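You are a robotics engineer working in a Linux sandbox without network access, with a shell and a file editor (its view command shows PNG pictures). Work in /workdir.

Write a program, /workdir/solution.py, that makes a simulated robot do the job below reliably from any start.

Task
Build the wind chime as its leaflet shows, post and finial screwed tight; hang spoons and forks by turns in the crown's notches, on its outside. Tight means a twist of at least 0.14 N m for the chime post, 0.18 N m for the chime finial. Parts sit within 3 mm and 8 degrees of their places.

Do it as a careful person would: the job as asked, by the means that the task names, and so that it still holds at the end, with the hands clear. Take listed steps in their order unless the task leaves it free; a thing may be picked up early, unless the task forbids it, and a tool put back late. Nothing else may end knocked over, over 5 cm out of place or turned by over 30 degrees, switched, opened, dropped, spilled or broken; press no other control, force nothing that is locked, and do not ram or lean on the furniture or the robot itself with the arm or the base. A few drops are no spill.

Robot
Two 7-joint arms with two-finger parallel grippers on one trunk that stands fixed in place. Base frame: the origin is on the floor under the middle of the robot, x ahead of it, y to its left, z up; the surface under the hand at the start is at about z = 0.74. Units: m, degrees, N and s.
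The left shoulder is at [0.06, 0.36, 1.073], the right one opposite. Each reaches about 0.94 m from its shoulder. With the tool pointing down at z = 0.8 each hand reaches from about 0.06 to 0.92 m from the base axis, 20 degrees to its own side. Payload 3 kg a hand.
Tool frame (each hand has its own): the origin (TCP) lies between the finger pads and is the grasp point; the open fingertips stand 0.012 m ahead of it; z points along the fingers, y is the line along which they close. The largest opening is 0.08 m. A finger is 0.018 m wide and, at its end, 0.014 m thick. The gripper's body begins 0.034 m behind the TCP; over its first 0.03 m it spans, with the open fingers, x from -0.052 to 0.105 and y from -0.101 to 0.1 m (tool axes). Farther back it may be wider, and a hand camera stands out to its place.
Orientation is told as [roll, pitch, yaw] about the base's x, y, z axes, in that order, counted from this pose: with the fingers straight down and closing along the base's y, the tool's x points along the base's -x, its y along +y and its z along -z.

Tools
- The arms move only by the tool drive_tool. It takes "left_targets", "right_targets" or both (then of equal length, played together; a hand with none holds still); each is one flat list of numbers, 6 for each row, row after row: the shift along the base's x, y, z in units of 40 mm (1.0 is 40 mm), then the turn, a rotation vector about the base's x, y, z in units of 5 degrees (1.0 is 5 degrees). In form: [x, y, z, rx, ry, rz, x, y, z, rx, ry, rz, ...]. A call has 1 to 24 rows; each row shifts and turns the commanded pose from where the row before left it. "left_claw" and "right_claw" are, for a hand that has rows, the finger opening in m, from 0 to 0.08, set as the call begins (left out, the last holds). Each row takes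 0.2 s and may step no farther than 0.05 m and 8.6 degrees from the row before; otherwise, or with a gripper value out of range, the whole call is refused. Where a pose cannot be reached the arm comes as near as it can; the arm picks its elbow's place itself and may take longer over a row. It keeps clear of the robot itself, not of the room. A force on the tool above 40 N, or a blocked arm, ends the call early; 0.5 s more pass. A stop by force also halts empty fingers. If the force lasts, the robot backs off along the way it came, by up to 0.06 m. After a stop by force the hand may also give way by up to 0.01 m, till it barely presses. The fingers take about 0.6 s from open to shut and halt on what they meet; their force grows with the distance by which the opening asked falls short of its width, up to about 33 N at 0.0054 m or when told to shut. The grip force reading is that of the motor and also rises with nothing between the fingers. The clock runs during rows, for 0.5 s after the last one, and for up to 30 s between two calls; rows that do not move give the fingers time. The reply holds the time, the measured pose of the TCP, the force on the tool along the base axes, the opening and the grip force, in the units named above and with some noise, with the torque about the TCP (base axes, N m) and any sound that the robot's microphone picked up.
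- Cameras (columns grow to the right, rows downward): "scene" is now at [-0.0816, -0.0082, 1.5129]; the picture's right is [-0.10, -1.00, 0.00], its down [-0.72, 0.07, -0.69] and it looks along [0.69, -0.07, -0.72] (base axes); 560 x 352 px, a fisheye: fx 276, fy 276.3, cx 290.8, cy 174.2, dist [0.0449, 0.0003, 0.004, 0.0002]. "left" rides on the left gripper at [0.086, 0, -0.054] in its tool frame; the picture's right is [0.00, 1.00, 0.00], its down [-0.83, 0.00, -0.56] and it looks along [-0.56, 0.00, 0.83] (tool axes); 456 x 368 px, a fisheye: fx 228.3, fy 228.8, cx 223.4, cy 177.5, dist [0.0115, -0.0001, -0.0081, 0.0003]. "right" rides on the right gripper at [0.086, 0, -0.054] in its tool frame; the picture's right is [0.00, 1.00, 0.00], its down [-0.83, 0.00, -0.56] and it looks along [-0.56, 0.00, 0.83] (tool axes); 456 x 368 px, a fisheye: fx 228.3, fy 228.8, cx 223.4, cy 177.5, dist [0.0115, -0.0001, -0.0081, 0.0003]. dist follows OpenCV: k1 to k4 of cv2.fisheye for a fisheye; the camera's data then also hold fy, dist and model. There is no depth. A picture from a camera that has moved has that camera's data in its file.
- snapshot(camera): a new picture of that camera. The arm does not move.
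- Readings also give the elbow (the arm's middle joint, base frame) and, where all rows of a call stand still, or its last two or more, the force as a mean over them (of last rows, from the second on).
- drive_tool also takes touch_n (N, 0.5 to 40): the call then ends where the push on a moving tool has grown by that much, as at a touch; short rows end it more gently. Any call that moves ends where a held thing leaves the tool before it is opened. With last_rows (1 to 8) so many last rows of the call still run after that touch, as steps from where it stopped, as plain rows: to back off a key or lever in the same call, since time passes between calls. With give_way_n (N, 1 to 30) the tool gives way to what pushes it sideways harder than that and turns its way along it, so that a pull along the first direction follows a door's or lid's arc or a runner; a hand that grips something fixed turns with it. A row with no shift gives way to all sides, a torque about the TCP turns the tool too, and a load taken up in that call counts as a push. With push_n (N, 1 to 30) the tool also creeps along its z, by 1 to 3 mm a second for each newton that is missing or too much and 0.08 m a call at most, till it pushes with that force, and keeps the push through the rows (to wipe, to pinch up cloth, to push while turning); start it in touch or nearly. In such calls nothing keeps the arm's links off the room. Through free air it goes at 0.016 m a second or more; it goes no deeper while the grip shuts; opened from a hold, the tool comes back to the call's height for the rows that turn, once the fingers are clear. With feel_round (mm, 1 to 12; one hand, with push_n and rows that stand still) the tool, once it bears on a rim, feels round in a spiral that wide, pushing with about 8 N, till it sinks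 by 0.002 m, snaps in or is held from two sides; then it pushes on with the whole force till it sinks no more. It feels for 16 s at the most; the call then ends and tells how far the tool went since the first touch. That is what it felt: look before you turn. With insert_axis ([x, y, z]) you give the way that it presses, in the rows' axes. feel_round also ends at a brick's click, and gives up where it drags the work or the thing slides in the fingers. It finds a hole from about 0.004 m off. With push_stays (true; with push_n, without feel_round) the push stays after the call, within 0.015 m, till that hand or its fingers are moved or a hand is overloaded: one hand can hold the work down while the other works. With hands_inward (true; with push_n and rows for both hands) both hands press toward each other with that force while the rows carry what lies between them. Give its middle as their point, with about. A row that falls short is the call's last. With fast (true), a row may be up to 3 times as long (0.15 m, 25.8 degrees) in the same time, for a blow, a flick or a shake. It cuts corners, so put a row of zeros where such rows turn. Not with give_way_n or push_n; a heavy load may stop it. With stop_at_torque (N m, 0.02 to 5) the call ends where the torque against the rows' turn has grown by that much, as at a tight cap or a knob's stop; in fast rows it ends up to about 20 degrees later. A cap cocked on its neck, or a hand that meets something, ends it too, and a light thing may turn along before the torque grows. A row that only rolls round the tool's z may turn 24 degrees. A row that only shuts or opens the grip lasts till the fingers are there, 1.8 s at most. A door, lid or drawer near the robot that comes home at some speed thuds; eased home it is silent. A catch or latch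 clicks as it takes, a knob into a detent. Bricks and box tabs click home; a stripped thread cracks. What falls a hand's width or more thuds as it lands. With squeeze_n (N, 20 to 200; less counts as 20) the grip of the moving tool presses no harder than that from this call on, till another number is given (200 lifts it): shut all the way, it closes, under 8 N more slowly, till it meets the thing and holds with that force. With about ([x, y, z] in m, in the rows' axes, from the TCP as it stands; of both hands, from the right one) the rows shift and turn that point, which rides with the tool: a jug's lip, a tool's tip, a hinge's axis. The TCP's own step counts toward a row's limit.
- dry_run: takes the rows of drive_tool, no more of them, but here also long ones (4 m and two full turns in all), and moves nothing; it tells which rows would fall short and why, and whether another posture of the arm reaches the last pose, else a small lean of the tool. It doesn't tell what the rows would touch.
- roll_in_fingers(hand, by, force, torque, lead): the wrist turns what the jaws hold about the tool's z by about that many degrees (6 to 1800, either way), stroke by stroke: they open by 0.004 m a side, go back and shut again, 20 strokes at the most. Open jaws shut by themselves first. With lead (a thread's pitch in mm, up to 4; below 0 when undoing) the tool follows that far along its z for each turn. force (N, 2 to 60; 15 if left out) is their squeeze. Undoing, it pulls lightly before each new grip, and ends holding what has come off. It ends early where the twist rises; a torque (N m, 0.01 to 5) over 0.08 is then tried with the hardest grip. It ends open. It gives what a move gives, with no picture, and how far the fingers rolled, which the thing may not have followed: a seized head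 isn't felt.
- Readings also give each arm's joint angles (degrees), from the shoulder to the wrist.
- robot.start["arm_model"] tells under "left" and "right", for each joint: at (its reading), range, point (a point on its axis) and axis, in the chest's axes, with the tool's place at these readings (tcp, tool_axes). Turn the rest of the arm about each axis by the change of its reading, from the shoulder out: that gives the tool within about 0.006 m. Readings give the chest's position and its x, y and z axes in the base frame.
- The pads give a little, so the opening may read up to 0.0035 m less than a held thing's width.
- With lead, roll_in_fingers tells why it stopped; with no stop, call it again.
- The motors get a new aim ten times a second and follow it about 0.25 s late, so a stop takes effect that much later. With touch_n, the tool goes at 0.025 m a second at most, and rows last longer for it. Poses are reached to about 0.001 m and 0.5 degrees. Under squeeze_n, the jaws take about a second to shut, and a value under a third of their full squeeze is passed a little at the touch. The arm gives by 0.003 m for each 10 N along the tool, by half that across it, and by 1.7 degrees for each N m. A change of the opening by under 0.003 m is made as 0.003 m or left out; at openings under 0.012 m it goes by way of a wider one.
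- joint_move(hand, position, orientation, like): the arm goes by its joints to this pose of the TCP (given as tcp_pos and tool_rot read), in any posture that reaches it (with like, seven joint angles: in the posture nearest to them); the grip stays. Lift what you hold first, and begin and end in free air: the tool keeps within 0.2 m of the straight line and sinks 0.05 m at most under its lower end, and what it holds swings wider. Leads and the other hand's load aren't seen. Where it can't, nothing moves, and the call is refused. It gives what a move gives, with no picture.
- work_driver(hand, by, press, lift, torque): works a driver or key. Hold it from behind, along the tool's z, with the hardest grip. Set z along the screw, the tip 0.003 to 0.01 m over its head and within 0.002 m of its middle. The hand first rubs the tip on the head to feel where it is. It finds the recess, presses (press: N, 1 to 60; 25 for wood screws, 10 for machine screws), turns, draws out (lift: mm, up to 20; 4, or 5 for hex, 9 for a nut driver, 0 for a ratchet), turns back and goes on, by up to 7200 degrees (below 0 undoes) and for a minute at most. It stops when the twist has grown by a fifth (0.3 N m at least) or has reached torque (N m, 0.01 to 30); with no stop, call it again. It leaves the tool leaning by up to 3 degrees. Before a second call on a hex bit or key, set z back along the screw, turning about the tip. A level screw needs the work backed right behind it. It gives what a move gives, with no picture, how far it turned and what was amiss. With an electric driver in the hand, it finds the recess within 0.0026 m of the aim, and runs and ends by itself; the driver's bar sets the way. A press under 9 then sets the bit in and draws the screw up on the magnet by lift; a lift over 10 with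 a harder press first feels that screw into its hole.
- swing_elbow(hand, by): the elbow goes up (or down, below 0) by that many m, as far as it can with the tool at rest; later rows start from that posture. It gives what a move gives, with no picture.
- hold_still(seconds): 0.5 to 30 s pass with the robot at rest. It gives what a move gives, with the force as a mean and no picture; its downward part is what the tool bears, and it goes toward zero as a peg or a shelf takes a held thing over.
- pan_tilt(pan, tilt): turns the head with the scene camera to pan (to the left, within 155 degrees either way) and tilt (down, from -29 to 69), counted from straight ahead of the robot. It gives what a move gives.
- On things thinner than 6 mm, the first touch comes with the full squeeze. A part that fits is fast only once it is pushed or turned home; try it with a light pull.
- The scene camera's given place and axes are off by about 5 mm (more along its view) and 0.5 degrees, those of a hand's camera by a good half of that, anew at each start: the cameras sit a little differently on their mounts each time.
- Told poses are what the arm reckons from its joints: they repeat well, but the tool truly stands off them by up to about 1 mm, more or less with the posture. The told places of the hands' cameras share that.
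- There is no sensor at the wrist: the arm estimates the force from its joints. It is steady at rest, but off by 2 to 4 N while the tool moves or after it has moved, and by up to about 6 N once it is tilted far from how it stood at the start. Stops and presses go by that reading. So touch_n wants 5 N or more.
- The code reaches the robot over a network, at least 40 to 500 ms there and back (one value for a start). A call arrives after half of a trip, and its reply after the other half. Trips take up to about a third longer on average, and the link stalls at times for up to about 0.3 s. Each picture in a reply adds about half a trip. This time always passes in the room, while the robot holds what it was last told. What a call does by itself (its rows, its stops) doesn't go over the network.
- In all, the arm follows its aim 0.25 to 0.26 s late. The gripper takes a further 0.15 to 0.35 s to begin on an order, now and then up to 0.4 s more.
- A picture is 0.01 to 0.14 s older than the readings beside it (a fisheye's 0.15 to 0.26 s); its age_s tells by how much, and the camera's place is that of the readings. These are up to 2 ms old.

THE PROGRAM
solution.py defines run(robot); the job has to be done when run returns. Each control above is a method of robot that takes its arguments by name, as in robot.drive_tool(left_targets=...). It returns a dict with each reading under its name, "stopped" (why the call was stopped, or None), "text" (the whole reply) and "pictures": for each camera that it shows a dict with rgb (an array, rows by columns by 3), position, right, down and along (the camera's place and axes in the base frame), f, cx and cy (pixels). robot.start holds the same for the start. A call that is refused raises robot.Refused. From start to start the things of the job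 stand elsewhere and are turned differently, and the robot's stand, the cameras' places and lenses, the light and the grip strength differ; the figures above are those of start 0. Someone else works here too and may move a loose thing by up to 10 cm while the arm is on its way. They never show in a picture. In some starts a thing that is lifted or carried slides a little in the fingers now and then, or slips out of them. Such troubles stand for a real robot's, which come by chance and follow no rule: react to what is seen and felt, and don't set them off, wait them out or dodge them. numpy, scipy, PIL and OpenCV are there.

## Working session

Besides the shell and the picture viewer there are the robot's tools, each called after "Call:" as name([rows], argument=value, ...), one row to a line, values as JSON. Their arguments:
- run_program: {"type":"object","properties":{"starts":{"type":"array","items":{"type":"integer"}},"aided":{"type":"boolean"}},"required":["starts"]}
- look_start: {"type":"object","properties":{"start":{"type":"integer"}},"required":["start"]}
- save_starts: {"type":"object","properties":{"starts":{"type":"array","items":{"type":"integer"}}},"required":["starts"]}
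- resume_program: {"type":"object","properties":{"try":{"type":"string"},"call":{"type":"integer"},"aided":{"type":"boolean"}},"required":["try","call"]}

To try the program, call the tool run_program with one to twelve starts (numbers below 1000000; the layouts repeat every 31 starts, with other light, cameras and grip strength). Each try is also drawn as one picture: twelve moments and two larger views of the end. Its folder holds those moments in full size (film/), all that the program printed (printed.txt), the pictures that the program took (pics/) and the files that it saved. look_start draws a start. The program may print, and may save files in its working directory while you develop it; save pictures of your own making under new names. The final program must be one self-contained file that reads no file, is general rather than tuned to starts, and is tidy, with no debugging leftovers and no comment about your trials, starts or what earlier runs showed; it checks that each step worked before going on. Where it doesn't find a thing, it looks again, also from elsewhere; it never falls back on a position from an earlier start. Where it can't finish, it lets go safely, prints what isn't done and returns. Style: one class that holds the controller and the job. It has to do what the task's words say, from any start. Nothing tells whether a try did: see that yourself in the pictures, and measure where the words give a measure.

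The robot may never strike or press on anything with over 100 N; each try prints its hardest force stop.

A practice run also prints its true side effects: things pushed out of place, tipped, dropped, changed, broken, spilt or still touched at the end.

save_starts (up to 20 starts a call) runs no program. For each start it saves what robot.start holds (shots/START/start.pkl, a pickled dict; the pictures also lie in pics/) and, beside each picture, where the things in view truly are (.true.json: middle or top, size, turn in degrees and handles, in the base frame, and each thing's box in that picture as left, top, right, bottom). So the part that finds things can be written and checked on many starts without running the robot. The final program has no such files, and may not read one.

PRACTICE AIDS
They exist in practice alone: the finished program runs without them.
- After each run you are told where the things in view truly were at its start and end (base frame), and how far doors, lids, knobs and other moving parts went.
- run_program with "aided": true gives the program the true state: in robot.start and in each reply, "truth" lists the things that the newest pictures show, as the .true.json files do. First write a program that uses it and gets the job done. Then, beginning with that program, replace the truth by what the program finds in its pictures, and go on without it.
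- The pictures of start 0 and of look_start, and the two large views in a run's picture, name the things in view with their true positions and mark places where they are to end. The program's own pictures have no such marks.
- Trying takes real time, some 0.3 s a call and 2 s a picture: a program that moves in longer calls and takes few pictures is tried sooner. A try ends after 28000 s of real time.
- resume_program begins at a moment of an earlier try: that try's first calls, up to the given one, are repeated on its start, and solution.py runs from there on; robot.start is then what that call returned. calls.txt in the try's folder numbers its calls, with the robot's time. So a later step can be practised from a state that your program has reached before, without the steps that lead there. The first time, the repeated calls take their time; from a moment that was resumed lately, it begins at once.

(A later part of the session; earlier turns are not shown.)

Call:
run_program(starts=[33,34,35,36,37,38,39,40,41,42,43,44], aided=true)

```text
start 33: the program ran to its end; ended at 1943 s after 1044 calls; force stops 0; side effects: none; picture: runs/034_start33/film.png
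truly, at the start (base frame, m): chime foot middle [0.774, -0.035, 0.757], turned 63.0 degrees; clapper disc middle [0.654, 0.303, 0.756], turned -107.0 degrees; copper tube middle [0.825, 0.315, 0.783], turned -90.0 degrees; chime bead middle [0.768, 0.315, 0.758], turned -90.0 degrees; copper crown middle [0.85, 0.19, 0.757], turned -90.0 degrees; chime bead middle [0.718, 0.391, 0.75], turned -24.0 degrees; chime dome middle [0.735, 0.197, 0.761], turned -2.0 degrees; chime spoon middle [0.709, -0.187, 0.831], turned -88.0 degrees; chime fork middle [0.79, -0.212, 0.831], turned -88.0 degrees; chime spoon middle [0.71, -0.241, 0.831], turned -88.0 degrees; chime fork middle [0.791, -0.266, 0.831], turned -88.0 degrees; chime spoon middle [0.712, -0.295, 0.831], turned -88.0 degrees; chime fork middle [0.793, -0.32, 0.831], turned -88.0 degrees; chime spoon middle [0.714, -0.349, 0.831], turned -88.0 degrees; chime fork middle [0.795, -0.374, 0.831], turned -88.0 degrees; chime post middle [0.895, 0.315, 0.864], turned -90.0 degrees
truly, at the end (base frame, m): chime foot middle [0.639, -0.013, 0.757], turned 44.0 degrees; clapper disc middle [0.639, -0.013, 0.82], turned 135.0 degrees; copper tube middle [0.639, -0.013, 0.863], turned -165.0 degrees; chime bead middle [0.639, -0.013, 0.908], turned -176.0 degrees; copper crown middle [0.639, -0.014, 0.927], turned -102.0 degrees; chime bead middle [0.64, -0.013, 0.946], turned -132.0 degrees; chime dome middle [0.639, -0.013, 0.969], turned -23.0 degrees; chime spoon middle [0.6, 0.045, 0.884], turned -146.0 degrees; chime fork middle [0.653, 0.056, 0.884], turned 168.0 degrees; chime spoon middle [0.581, -0.053, 0.884], turned -59.0 degrees; chime fork middle [0.571, 0.0, 0.884], turned -102.0 degrees; chime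 spoon middle [0.678, -0.072, 0.884], turned 32.0 degrees; chime fork middle [0.626, -0.082, 0.884], turned -12.0 degrees; chime spoon middle [0.698, 0.025, 0.884], turned 122.0 degrees; chime fork middle [0.708, -0.027, 0.884], turned 77.0 degrees; chime post middle [0.639, -0.013, 0.878], turned -128.0 degrees
Trouble: the disc does not go on

END cpu 61

start 34: the program ran to its end; ended at 1744 s after 893 calls; force stops 0; side effects: none; picture: runs/034_start34/film.png
truly, at the start (base frame, m): chime foot middle [0.794, -0.169, 0.757], turned -95.0 degrees; clapper disc middle [0.694, 0.263, 0.748], turned 96.0 degrees; copper tube middle [0.772, 0.15, 0.783], turned -91.0 degrees; chime bead middle [0.608, 0.217, 0.75], turned 95.0 degrees; copper crown middle [0.795, 0.025, 0.757], turned -91.0 degrees; chime bead middle [0.669, 0.146, 0.758], turned 4.0 degrees; chime dome middle [0.664, 0.002, 0.761], turned -91.0 degrees; chime spoon middle [0.683, -0.36, 0.831], turned -118.0 degrees; chime fork middle [0.741, -0.422, 0.831], turned -118.0 degrees; chime spoon middle [0.658, -0.408, 0.831], turned -118.0 degrees; chime fork middle [0.716, -0.47, 0.831], turned -118.0 degrees; chime spoon middle [0.633, -0.456, 0.831], turned -118.0 degrees; chime fork middle [0.691, -0.518, 0.831], turned -118.0 degrees; chime spoon middle [0.608, -0.504, 0.831], turned -118.0 degrees; chime fork middle [0.666, -0.566, 0.831], turned -118.0 degrees; chime post middle [0.842, 0.149, 0.864], turned -91.0 degrees
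truly, at the end (base frame, m): chime foot middle [0.606, -0.14, 0.757], turned -113.0 degrees; clapper disc middle [0.607, -0.141, 0.82], turned -6.0 degrees; copper tube middle [0.606, -0.141, 0.863], turned 174.0 degrees; chime bead middle [0.607, -0.141, 0.946], turned 145.0 degrees; copper crown middle [0.607, -0.14, 0.927], turned -112.0 degrees; chime bead middle [0.606, -0.141, 0.908], turned 13.0 degrees; chime dome middle [0.606, -0.14, 0.969], turned -21.0 degrees; chime spoon middle [0.579, -0.078, 0.884], turned -155.0 degrees; chime fork middle [0.633, -0.075, 0.884], turned 158.0 degrees; chime spoon middle [0.543, -0.168, 0.884], turned -67.0 degrees; chime fork middle [0.541, -0.114, 0.884], turned -112.0 degrees; chime spoon middle [0.634, -0.204, 0.884], turned 22.0 degrees; chime fork middle [0.58, -0.204, 0.884], turned -21.0 degrees; chime spoon middle [0.671, -0.112, 0.884], turned 114.0 degrees; chime fork middle [0.672, -0.165, 0.884], turned 69.0 degrees; chime post middle [0.606, -0.14, 0.878], turned -141.0 degrees
Trouble: the left arm fell short
Trouble: the spoon 3 is not down in its notch

END cpu 58

start 35: the program ran to its end; ended at 1878 s after 841 calls; force stops 0; side effects: none; picture: runs/034_start35/film.png
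truly, at the start (base frame, m): chime foot middle [0.781, -0.027, 0.757], turned -145.0 degrees; clapper disc middle [0.619, 0.351, 0.755], turned -4.0 degrees; copper tube middle [0.824, 0.323, 0.783], turned -88.0 degrees; chime bead middle [0.761, 0.423, 0.75], turned 64.0 degrees; copper crown middle [0.853, 0.199, 0.757], turned -88.0 degrees; chime bead middle [0.66, 0.218, 0.758], turned -88.0 degrees; chime dome middle [0.724, 0.17, 0.761], turned -88.0 degrees; chime spoon middle [0.774, -0.214, 0.831], turned -90.0 degrees; chime fork middle [0.854, -0.241, 0.831], turned -90.0 degrees; chime spoon middle [0.774, -0.268, 0.831], turned -90.0 degrees; chime fork middle [0.855, -0.295, 0.831], turned -90.0 degrees; chime spoon middle [0.775, -0.322, 0.831], turned -90.0 degrees; chime fork middle [0.855, -0.349, 0.831], turned -90.0 degrees; chime spoon middle [0.775, -0.376, 0.831], turned -90.0 degrees; chime fork middle [0.856, -0.403, 0.831], turned -90.0 degrees; chime post middle [0.894, 0.325, 0.864], turned -88.0 degrees
truly, at the end (base frame, m): chime foot middle [0.651, -0.048, 0.757], turned -178.0 degrees; clapper disc middle [0.652, -0.048, 0.82], turned -89.0 degrees; copper tube middle [0.652, -0.048, 0.863], turned 179.0 degrees; chime bead middle [0.652, -0.048, 0.908], turned 16.0 degrees; copper crown middle [0.651, -0.049, 0.927], turned -106.0 degrees; chime bead middle [0.651, -0.048, 0.946], turned -124.0 degrees; chime dome middle [0.651, -0.048, 0.969], turned -108.0 degrees; chime spoon middle [0.618, 0.012, 0.884], turned -151.0 degrees; chime fork middle [0.671, 0.018, 0.884], turned 164.0 degrees; chime spoon middle [0.59, -0.083, 0.884], turned -61.0 degrees; chime fork middle [0.584, -0.029, 0.884], turned -106.0 degrees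; chime spoon middle [0.686, -0.109, 0.884], turned 29.0 degrees; chime fork middle [0.631, -0.116, 0.884], turned -15.0 degrees; chime spoon middle [0.713, -0.015, 0.884], turned 118.0 degrees; chime fork middle [0.719, -0.067, 0.884], turned 74.0 degrees; chime post middle [0.651, -0.048, 0.878], turned -166.0 degrees

END cpu 57

start 36: the program ran to its end; ended at 1395 s after 652 calls; force stops 0; side effects: chime spoon1 on the floor; picture: runs/034_start36/film.png
truly, at the start (base frame, m): chime foot middle [0.763, -0.027, 0.757], turned 87.0 degrees; clapper disc middle [0.596, 0.314, 0.756], turned -95.0 degrees; copper tube middle [0.772, 0.337, 0.783], turned -75.0 degrees; chime bead middle [0.672, 0.237, 0.758], turned 16.0 degrees; copper crown middle [0.827, 0.222, 0.757], turned -75.0 degrees; chime bead middle [0.716, 0.298, 0.758], turned -102.0 degrees; chime dome middle [0.708, 0.165, 0.761], turned -75.0 degrees; chime spoon middle [0.715, -0.178, 0.831], turned -95.0 degrees; chime fork middle [0.793, -0.212, 0.831], turned -95.0 degrees; chime spoon middle [0.711, -0.231, 0.831], turned -95.0 degrees; chime fork middle [0.788, -0.266, 0.831], turned -95.0 degrees; chime spoon middle [0.706, -0.285, 0.831], turned -95.0 degrees; chime fork middle [0.783, -0.32, 0.831], turned -95.0 degrees; chime spoon middle [0.701, -0.339, 0.831], turned -95.0 degrees; chime fork middle [0.779, -0.374, 0.831], turned -95.0 degrees; chime post middle [0.839, 0.355, 0.864], turned -75.0 degrees
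truly, at the end (base frame, m): chime foot middle [0.612, 0.008, 0.757], turned 74.0 degrees; clapper disc middle [0.612, 0.008, 0.82], turned 164.0 degrees; copper tube middle [0.613, 0.008, 0.863], turned 178.0 degrees; chime bead middle [0.613, 0.008, 0.946], turned -4.0 degrees; copper crown middle [0.612, 0.008, 0.927], turned -101.0 degrees; chime bead middle [0.613, 0.008, 0.908], turned -130.0 degrees; chime dome middle [0.613, 0.008, 0.969], turned -57.0 degrees; chime spoon middle [0.573, 0.065, 0.884], turned -147.0 degrees; chime fork middle [0.793, -0.212, 0.831], turned -95.0 degrees; chime spoon middle [0.346, 0.094, 0.005], turned 115.0 degrees; chime fork middle [0.788, -0.266, 0.831], turned -95.0 degrees; chime spoon middle [0.706, -0.285, 0.831], turned -95.0 degrees; chime fork middle [0.783, -0.32, 0.831], turned -95.0 degrees; chime spoon middle [0.701, -0.339, 0.831], turned -95.0 degrees; chime fork middle [0.779, -0.374, 0.831], turned -95.0 degrees; chime post middle [0.612, 0.008, 0.878], turned -128.0 degrees
Trouble: the finial slipped out of the fingers
Trouble: the dome slipped out of the fingers
Trouble: the spoon 2 slipped out of the fingers
Trouble: the spoon 2 is lost
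Trouble: the spoon 2 is lost
Trouble: the spoon 2 is lost
Not done: hang spoon 2, hang spoon 3, hang spoon 4, hang fork 1, hang fork 2, hang fork 3, hang fork 4, take the hand clear

END cpu 47

start 37: the program ran to its end; ended at 1759 s after 800 calls; force stops 0; side effects: none; picture: runs/034_start37/film.png
truly, at the start (base frame, m): chime foot middle [0.772, -0.114, 0.757], turned 113.0 degrees; clapper disc middle [0.594, 0.221, 0.756], turned -23.0 degrees; copper tube middle [0.775, 0.215, 0.783], turned -90.0 degrees; chime bead middle [0.645, 0.321, 0.75], turned -67.0 degrees; copper crown middle [0.8, 0.09, 0.757], turned -90.0 degrees; chime bead middle [0.681, 0.142, 0.758], turned -108.0 degrees; chime dome middle [0.67, 0.065, 0.761], turned -90.0 degrees; chime spoon middle [0.675, -0.307, 0.831], turned -64.0 degrees; chime fork middle [0.759, -0.298, 0.831], turned -64.0 degrees; chime spoon middle [0.698, -0.356, 0.831], turned -64.0 degrees; chime fork middle [0.783, -0.347, 0.831], turned -64.0 degrees; chime spoon middle [0.722, -0.405, 0.831], turned -64.0 degrees; chime fork middle [0.806, -0.396, 0.831], turned -64.0 degrees; chime spoon middle [0.745, -0.454, 0.831], turned -64.0 degrees; chime fork middle [0.829, -0.444, 0.831], turned -64.0 degrees; chime post middle [0.845, 0.215, 0.864], turned -90.0 degrees
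truly, at the end (base frame, m): chime foot middle [0.656, -0.086, 0.757], turned 104.0 degrees; clapper disc middle [0.656, -0.086, 0.82], turned -35.0 degrees; copper tube middle [0.656, -0.087, 0.863], turned -169.0 degrees; chime bead middle [0.655, -0.086, 0.946], turned -91.0 degrees; copper crown middle [0.656, -0.086, 0.927], turned -96.0 degrees; chime bead middle [0.655, -0.086, 0.908], turned -90.0 degrees; chime dome middle [0.655, -0.086, 0.969], turned -33.0 degrees; chime spoon middle [0.612, -0.034, 0.884], turned -144.0 degrees; chime fork middle [0.664, -0.017, 0.884], turned 166.0 degrees; chime spoon middle [0.602, -0.13, 0.884], turned -43.0 degrees; chime fork middle [0.586, -0.078, 0.884], turned -96.0 degrees; chime spoon middle [0.699, -0.141, 0.884], turned 40.0 degrees; chime fork middle [0.648, -0.156, 0.884], turned -6.0 degrees; chime spoon middle [0.709, -0.042, 0.884], turned 131.0 degrees; chime fork middle [0.725, -0.095, 0.884], turned 83.0 degrees; chime post middle [0.656, -0.086, 0.878], turned -116.0 degrees
Trouble: the fork 1 does not hook on

END cpu 51

start 38: the program ran to its end; ended at 1654 s after 733 calls; force stops 0; side effects: none; picture: runs/034_start38/film.png
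truly, at the start (base frame, m): chime foot middle [0.757, -0.097, 0.757], turned 97.0 degrees; clapper disc middle [0.635, 0.278, 0.756], turned 57.0 degrees; copper tube middle [0.775, 0.265, 0.783], turned -90.0 degrees; chime bead middle [0.718, 0.265, 0.758], turned -90.0 degrees; copper crown middle [0.8, 0.14, 0.757], turned -90.0 degrees; chime bead middle [0.564, 0.18, 0.75], turned 32.0 degrees; chime dome middle [0.67, 0.115, 0.761], turned -90.0 degrees; chime spoon middle [0.667, -0.238, 0.831], turned -83.0 degrees; chime fork middle [0.75, -0.255, 0.831], turned -83.0 degrees; chime spoon middle [0.674, -0.291, 0.831], turned -83.0 degrees; chime fork middle [0.757, -0.309, 0.831], turned -83.0 degrees; chime spoon middle [0.68, -0.345, 0.831], turned -83.0 degrees; chime fork middle [0.763, -0.363, 0.831], turned -83.0 degrees; chime spoon middle [0.687, -0.398, 0.831], turned -83.0 degrees; chime fork middle [0.77, -0.416, 0.831], turned -83.0 degrees; chime post middle [0.845, 0.265, 0.864], turned -90.0 degrees
truly, at the end (base frame, m): chime foot middle [0.601, -0.026, 0.757], turned 45.0 degrees; clapper disc middle [0.6, -0.026, 0.82], turned 32.0 degrees; copper tube middle [0.6, -0.027, 0.863], turned -178.0 degrees; chime bead middle [0.6, -0.026, 0.946], turned -69.0 degrees; copper crown middle [0.6, -0.026, 0.927], turned -105.0 degrees; chime bead middle [0.601, -0.027, 0.908], turned -25.0 degrees; chime dome middle [0.601, -0.026, 0.969], turned -114.0 degrees; chime spoon middle [0.532, -0.009, 0.884], turned -104.0 degrees; chime fork middle [0.565, 0.034, 0.884], turned -150.0 degrees; chime spoon middle [0.582, -0.095, 0.884], turned -16.0 degrees; chime fork middle [0.54, -0.062, 0.884], turned -61.0 degrees; chime spoon middle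 [0.669, -0.044, 0.884], turned 76.0 degrees; chime fork middle [0.635, -0.088, 0.884], turned 33.0 degrees; chime spoon middle [0.618, 0.041, 0.884], turned 165.0 degrees; chime fork middle [0.662, 0.008, 0.884], turned 121.0 degrees; chime post middle [0.601, -0.026, 0.878], turned -168.0 degrees

END cpu 56

start 39: the program ran to its end; ended at 1576 s after 943 calls; force stops 1, the hardest at 40 N; side effects: none; picture: runs/034_start39/film.png
truly, at the start (base frame, m): chime foot middle [0.771, -0.024, 0.757], turned -60.0 degrees; clapper disc middle [0.592, 0.292, 0.756], turned 14.0 degrees; copper tube middle [0.775, 0.315, 0.783], turned -90.0 degrees; chime bead middle [0.688, 0.401, 0.75], turned 133.0 degrees; copper crown middle [0.8, 0.19, 0.757], turned -90.0 degrees; chime bead middle [0.618, 0.428, 0.75], turned 60.0 degrees; chime dome middle [0.67, 0.165, 0.761], turned -90.0 degrees; chime spoon middle [0.733, -0.225, 0.831], turned -109.0 degrees; chime fork middle [0.799, -0.277, 0.831], turned -109.0 degrees; chime spoon middle [0.715, -0.276, 0.831], turned -109.0 degrees; chime fork middle [0.782, -0.328, 0.831], turned -109.0 degrees; chime spoon middle [0.698, -0.327, 0.831], turned -109.0 degrees; chime fork middle [0.764, -0.379, 0.831], turned -109.0 degrees; chime spoon middle [0.68, -0.378, 0.831], turned -109.0 degrees; chime fork middle [0.746, -0.43, 0.831], turned -109.0 degrees; chime post middle [0.845, 0.315, 0.864], turned -90.0 degrees
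truly, at the end (base frame, m): chime foot middle [0.608, -0.003, 0.757], turned -104.0 degrees; clapper disc middle [0.608, -0.002, 0.82], turned 4.0 degrees; copper tube middle [0.609, -0.003, 0.863], turned -173.0 degrees; chime bead middle [0.607, -0.003, 0.946], turned 139.0 degrees; copper crown middle [0.608, -0.003, 0.927], turned -101.0 degrees; chime bead middle [0.608, -0.003, 0.908], turned 20.0 degrees; chime dome middle [0.608, -0.003, 0.969], turned -146.0 degrees; chime spoon middle [0.733, -0.225, 0.831], turned -109.0 degrees; chime fork middle [0.799, -0.277, 0.831], turned -109.0 degrees; chime spoon middle [0.715, -0.276, 0.831], turned -109.0 degrees; chime fork middle [0.782, -0.328, 0.831], turned -109.0 degrees; chime spoon middle [0.698, -0.327, 0.831], turned -109.0 degrees; chime fork middle [0.764, -0.379, 0.831], turned -109.0 degrees; chime spoon middle [0.68, -0.378, 0.831], turned -109.0 degrees; chime fork middle [0.746, -0.43, 0.831], turned -109.0 degrees; chime post middle [0.608, -0.003, 0.878], turned -164.0 degrees
Trouble: the bead 2 slipped out of the fingers
Trouble: the bead 2 slipped out of the fingers
Trouble: the finial could not be grasped
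Trouble: the finial could not be grasped
Trouble: the finial could not be grasped
Trouble: the left hand met something
Not done: screw on the finial, find the notches, hang spoon 1, hang spoon 2, hang spoon 3, hang spoon 4, hang fork 1, hang fork 2, hang fork 3, hang fork 4, take the hand clear

END cpu 55

start 40: the program ran to its end; ended at 1715 s after 800 calls; force stops 0; side effects: none; picture: runs/034_start40/film.png
truly, at the start (base frame, m): chime foot middle [0.712, -0.096, 0.757], turned -179.0 degrees; clapper disc middle [0.581, 0.291, 0.756], turned 46.0 degrees; copper tube middle [0.775, 0.265, 0.783], turned -90.0 degrees; chime bead middle [0.69, 0.344, 0.75], turned -158.0 degrees; copper crown middle [0.8, 0.14, 0.757], turned -90.0 degrees; chime bead middle [0.582, 0.19, 0.758], turned -122.0 degrees; chime dome middle [0.67, 0.115, 0.761], turned -90.0 degrees; chime spoon middle [0.69, -0.239, 0.831], turned -112.0 degrees; chime fork middle [0.753, -0.295, 0.831], turned -112.0 degrees; chime spoon middle [0.669, -0.289, 0.831], turned -112.0 degrees; chime fork middle [0.733, -0.345, 0.831], turned -112.0 degrees; chime spoon middle [0.649, -0.339, 0.831], turned -112.0 degrees; chime fork middle [0.713, -0.395, 0.831], turned -112.0 degrees; chime spoon middle [0.629, -0.389, 0.831], turned -112.0 degrees; chime fork middle [0.693, -0.445, 0.831], turned -112.0 degrees; chime post middle [0.845, 0.265, 0.864], turned -90.0 degrees
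truly, at the end (base frame, m): chime foot middle [0.628, -0.028, 0.757], turned 162.0 degrees; clapper disc middle [0.628, -0.028, 0.82], turned -132.0 degrees; copper tube middle [0.629, -0.028, 0.863], turned -175.0 degrees; chime bead middle [0.628, -0.028, 0.908], turned -121.0 degrees; copper crown middle [0.628, -0.028, 0.927], turned -103.0 degrees; chime bead middle [0.628, -0.029, 0.946], turned -92.0 degrees; chime dome middle [0.628, -0.028, 0.969], turned -32.0 degrees; chime spoon middle [0.591, 0.031, 0.884], turned -147.0 degrees; chime fork middle [0.644, 0.04, 0.884], turned 167.0 degrees; chime spoon middle [0.569, -0.065, 0.884], turned -58.0 degrees; chime fork middle [0.56, -0.013, 0.884], turned -102.0 degrees; chime spoon middle [0.666, -0.087, 0.884], turned 32.0 degrees; chime fork middle [0.613, -0.096, 0.884], turned -12.0 degrees; chime spoon middle [0.688, 0.009, 0.884], turned 123.0 degrees; chime fork middle [0.697, -0.043, 0.884], turned 78.0 degrees; chime post middle [0.628, -0.028, 0.878], turned -131.0 degrees

END cpu 54

start 41: the program ran to its end; ended at 1967 s after 1120 calls; force stops 0; side effects: none; picture: runs/034_start41/film.png
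truly, at the start (base frame, m): chime foot middle [0.761, -0.163, 0.757], turned -170.0 degrees; clapper disc middle [0.66, 0.146, 0.756], turned -139.0 degrees; copper tube middle [0.825, 0.165, 0.783], turned -90.0 degrees; chime bead middle [0.768, 0.165, 0.758], turned -90.0 degrees; copper crown middle [0.85, 0.04, 0.757], turned -90.0 degrees; chime bead middle [0.738, 0.245, 0.75], turned -52.0 degrees; chime dome middle [0.72, 0.015, 0.761], turned -90.0 degrees; chime spoon middle [0.748, -0.343, 0.831], turned -117.0 degrees; chime fork middle [0.806, -0.405, 0.831], turned -117.0 degrees; chime spoon middle [0.723, -0.391, 0.831], turned -117.0 degrees; chime fork middle [0.781, -0.453, 0.831], turned -117.0 degrees; chime spoon middle [0.698, -0.439, 0.831], turned -117.0 degrees; chime fork middle [0.756, -0.501, 0.831], turned -117.0 degrees; chime spoon middle [0.673, -0.487, 0.831], turned -117.0 degrees; chime fork middle [0.731, -0.549, 0.831], turned -117.0 degrees; chime post middle [0.895, 0.165, 0.864], turned -90.0 degrees
truly, at the end (base frame, m): chime foot middle [0.646, -0.126, 0.757], turned 115.0 degrees; clapper disc middle [0.647, -0.126, 0.82], turned 134.0 degrees; copper tube middle [0.646, -0.126, 0.863], turned 175.0 degrees; chime bead middle [0.646, -0.126, 0.908], turned -74.0 degrees; copper crown middle [0.647, -0.126, 0.927], turned -107.0 degrees; chime bead middle [0.647, -0.126, 0.946], turned -23.0 degrees; chime dome middle [0.646, -0.126, 0.969], turned -62.0 degrees; chime spoon middle [0.748, -0.343, 0.831], turned -117.0 degrees; chime fork middle [0.806, -0.405, 0.831], turned -117.0 degrees; chime spoon middle [0.723, -0.391, 0.831], turned -117.0 degrees; chime fork middle [0.781, -0.453, 0.831], turned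 -117.0 degrees; chime spoon middle [0.698, -0.439, 0.831], turned -117.0 degrees; chime fork middle [0.756, -0.501, 0.831], turned -117.0 degrees; chime spoon middle [0.673, -0.487, 0.831], turned -117.0 degrees; chime fork middle [0.731, -0.549, 0.831], turned -117.0 degrees; chime post middle [0.646, -0.126, 0.878], turned 168.0 degrees
Trouble: the chime is not to be seen
Trouble: the finial could not be grasped
Trouble: the finial could not be grasped
Trouble: the finial could not be grasped
Trouble: the finial could not be grasped
Not done: screw on the finial, find the notches, hang spoon 1, hang spoon 2, hang spoon 3, hang spoon 4, hang fork 1, hang fork 2, hang fork 3, hang fork 4, take the hand clear

END cpu 63

start 42: the program ran to its end; ended at 1479 s after 793 calls; force stops 0; side effects: none; picture: runs/034_start42/film.png
truly, at the start (base frame, m): chime foot middle [0.725, -0.126, 0.757], turned 35.0 degrees; clapper disc middle [0.697, 0.261, 0.755], turned 91.0 degrees; copper tube middle [0.775, 0.215, 0.783], turned -90.0 degrees; chime bead middle [0.664, 0.131, 0.758], turned 113.0 degrees; copper crown middle [0.8, 0.09, 0.757], turned -90.0 degrees; chime bead middle [0.658, 0.175, 0.758], turned -154.0 degrees; chime dome middle [0.67, 0.065, 0.761], turned -90.0 degrees; chime spoon middle [0.628, -0.285, 0.831], turned -86.0 degrees; chime fork middle [0.71, -0.308, 0.831], turned -86.0 degrees; chime spoon middle [0.632, -0.339, 0.831], turned -86.0 degrees; chime fork middle [0.714, -0.362, 0.831], turned -86.0 degrees; chime spoon middle [0.635, -0.393, 0.831], turned -86.0 degrees; chime fork middle [0.717, -0.416, 0.831], turned -86.0 degrees; chime spoon middle [0.639, -0.447, 0.831], turned -86.0 degrees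; chime fork middle [0.721, -0.47, 0.831], turned -86.0 degrees; chime post middle [0.845, 0.215, 0.864], turned -90.0 degrees
truly, at the end (base frame, m): chime foot middle [0.657, -0.074, 0.757], turned -47.0 degrees; clapper disc middle [0.658, -0.074, 0.82], turned 2.0 degrees; copper tube middle [0.658, -0.074, 0.863], turned -178.0 degrees; chime bead middle [0.658, -0.074, 0.946], turned 130.0 degrees; copper crown middle [0.658, -0.074, 0.927], turned -104.0 degrees; chime bead middle [0.658, -0.074, 0.908], turned -143.0 degrees; chime dome middle [0.658, -0.074, 0.969], turned -59.0 degrees; chime spoon middle [0.628, -0.285, 0.831], turned -86.0 degrees; chime fork middle [0.71, -0.308, 0.831], turned -86.0 degrees; chime spoon middle [0.632, -0.339, 0.831], turned -86.0 degrees; chime fork middle [0.714, -0.362, 0.831], turned -86.0 degrees; chime spoon middle [0.635, -0.393, 0.831], turned -86.0 degrees; chime fork middle [0.717, -0.416, 0.831], turned -86.0 degrees; chime spoon middle [0.639, -0.447, 0.831], turned -86.0 degrees; chime fork middle [0.721, -0.47, 0.831], turned -86.0 degrees; chime post middle [0.657, -0.074, 0.878], turned -179.0 degrees
Trouble: the finial slipped out of the fingers
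Trouble: the finial slipped out of the fingers
Trouble: the finial slipped out of the fingers
Trouble: the finial slipped out of the fingers
Trouble: the finial could not be grasped
Trouble: the finial could not be grasped
Not done: screw on the finial, find the notches, hang spoon 1, hang spoon 2, hang spoon 3, hang spoon 4, hang fork 1, hang fork 2, hang fork 3, hang fork 4, take the hand clear

END cpu 50

start 43: the program ran to its end; ended at 1622 s after 831 calls; force stops 0; side effects: none; picture: runs/034_start43/film.png
truly, at the start (base frame, m): chime foot middle [0.705, 0.035, 0.757], turned -13.0 degrees; clapper disc middle [0.597, 0.433, 0.753], turned -5.0 degrees; copper tube middle [0.775, 0.365, 0.783], turned -90.0 degrees; chime bead middle [0.691, 0.45, 0.75], turned 49.0 degrees; copper crown middle [0.8, 0.24, 0.757], turned -90.0 degrees; chime bead middle [0.567, 0.207, 0.75], turned -154.0 degrees; chime dome middle [0.642, 0.231, 0.761], turned 79.0 degrees; chime spoon middle [0.592, -0.148, 0.831], turned -66.0 degrees; chime fork middle [0.677, -0.14, 0.831], turned -66.0 degrees; chime spoon middle [0.615, -0.197, 0.831], turned -66.0 degrees; chime fork middle [0.699, -0.189, 0.831], turned -66.0 degrees; chime spoon middle [0.637, -0.246, 0.831], turned -66.0 degrees; chime fork middle [0.721, -0.239, 0.831], turned -66.0 degrees; chime spoon middle [0.659, -0.295, 0.831], turned -66.0 degrees; chime fork middle [0.744, -0.288, 0.831], turned -66.0 degrees; chime post middle [0.845, 0.365, 0.864], turned -90.0 degrees
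truly, at the end (base frame, m): chime foot middle [0.599, 0.046, 0.757], turned -20.0 degrees; clapper disc middle [0.6, 0.046, 0.82], turned -128.0 degrees; copper tube middle [0.6, 0.046, 0.863], turned -173.0 degrees; chime bead middle [0.6, 0.046, 0.946], turned -41.0 degrees; copper crown middle [0.599, 0.046, 0.927], turned -99.0 degrees; chime bead middle [0.6, 0.045, 0.908], turned 174.0 degrees; chime dome middle [0.6, 0.046, 0.969], turned 61.0 degrees; chime spoon middle [0.53, 0.057, 0.884], turned -99.0 degrees; chime fork middle [0.557, 0.102, 0.884], turned -146.0 degrees; chime spoon middle [0.589, -0.024, 0.884], turned -9.0 degrees; chime fork middle [0.543, 0.004, 0.884], turned -55.0 degrees; chime spoon middle [0.669, 0.037, 0.884], turned 80.0 degrees; chime fork middle [0.641, -0.011, 0.884], turned 36.0 degrees; chime spoon middle [0.609, 0.115, 0.884], turned 169.0 degrees; chime fork middle [0.656, 0.088, 0.884], turned 124.0 degrees; chime post middle [0.599, 0.046, 0.878], turned -137.0 degrees
Trouble: the disc slipped out of the fingers

END cpu 59

start 44: the program ran to its end; ended at 1640 s after 886 calls; force stops 0; side effects: none; picture: runs/034_start44/film.png
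truly, at the start (base frame, m): chime foot middle [0.819, 0.028, 0.757], turned -3.0 degrees; clapper disc middle [0.585, 0.427, 0.753], turned 60.0 degrees; copper tube middle [0.775, 0.365, 0.783], turned -90.0 degrees; chime bead middle [0.699, 0.327, 0.758], turned -49.0 degrees; copper crown middle [0.8, 0.24, 0.757], turned -90.0 degrees; chime bead middle [0.718, 0.462, 0.75], turned -161.0 degrees; chime dome middle [0.67, 0.215, 0.761], turned -90.0 degrees; chime spoon middle [0.63, -0.141, 0.831], turned -76.0 degrees; chime fork middle [0.714, -0.15, 0.831], turned -76.0 degrees; chime spoon middle [0.643, -0.194, 0.831], turned -76.0 degrees; chime fork middle [0.727, -0.202, 0.831], turned -76.0 degrees; chime spoon middle [0.655, -0.246, 0.831], turned -76.0 degrees; chime fork middle [0.74, -0.255, 0.831], turned -76.0 degrees; chime spoon middle [0.668, -0.299, 0.831], turned -76.0 degrees; chime fork middle [0.752, -0.307, 0.831], turned -76.0 degrees; chime post middle [0.845, 0.365, 0.864], turned -90.0 degrees
truly, at the end (base frame, m): chime foot middle [0.59, 0.055, 0.757], turned -24.0 degrees; clapper disc middle [0.59, 0.055, 0.82], turned 6.0 degrees; copper tube middle [0.591, 0.056, 0.863], turned 141.0 degrees; chime bead middle [0.591, 0.055, 0.908], turned -79.0 degrees; copper crown middle [0.591, 0.056, 0.927], turned -100.0 degrees; chime bead middle [0.591, 0.056, 0.946], turned 138.0 degrees; chime dome middle [0.591, 0.056, 0.969], turned -57.0 degrees; chime spoon middle [0.522, 0.068, 0.884], turned -99.0 degrees; chime fork middle [0.551, 0.113, 0.884], turned -145.0 degrees; chime spoon middle [0.579, -0.014, 0.884], turned -9.0 degrees; chime fork middle [0.534, 0.016, 0.884], turned -54.0 degrees; chime spoon middle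 [0.66, 0.043, 0.884], turned 80.0 degrees; chime fork middle [0.632, -0.002, 0.884], turned 36.0 degrees; chime spoon middle [0.602, 0.125, 0.884], turned 170.0 degrees; chime fork middle [0.649, 0.096, 0.884], turned 122.0 degrees; chime post middle [0.59, 0.055, 0.878], turned -134.0 degrees

END cpu 54
```

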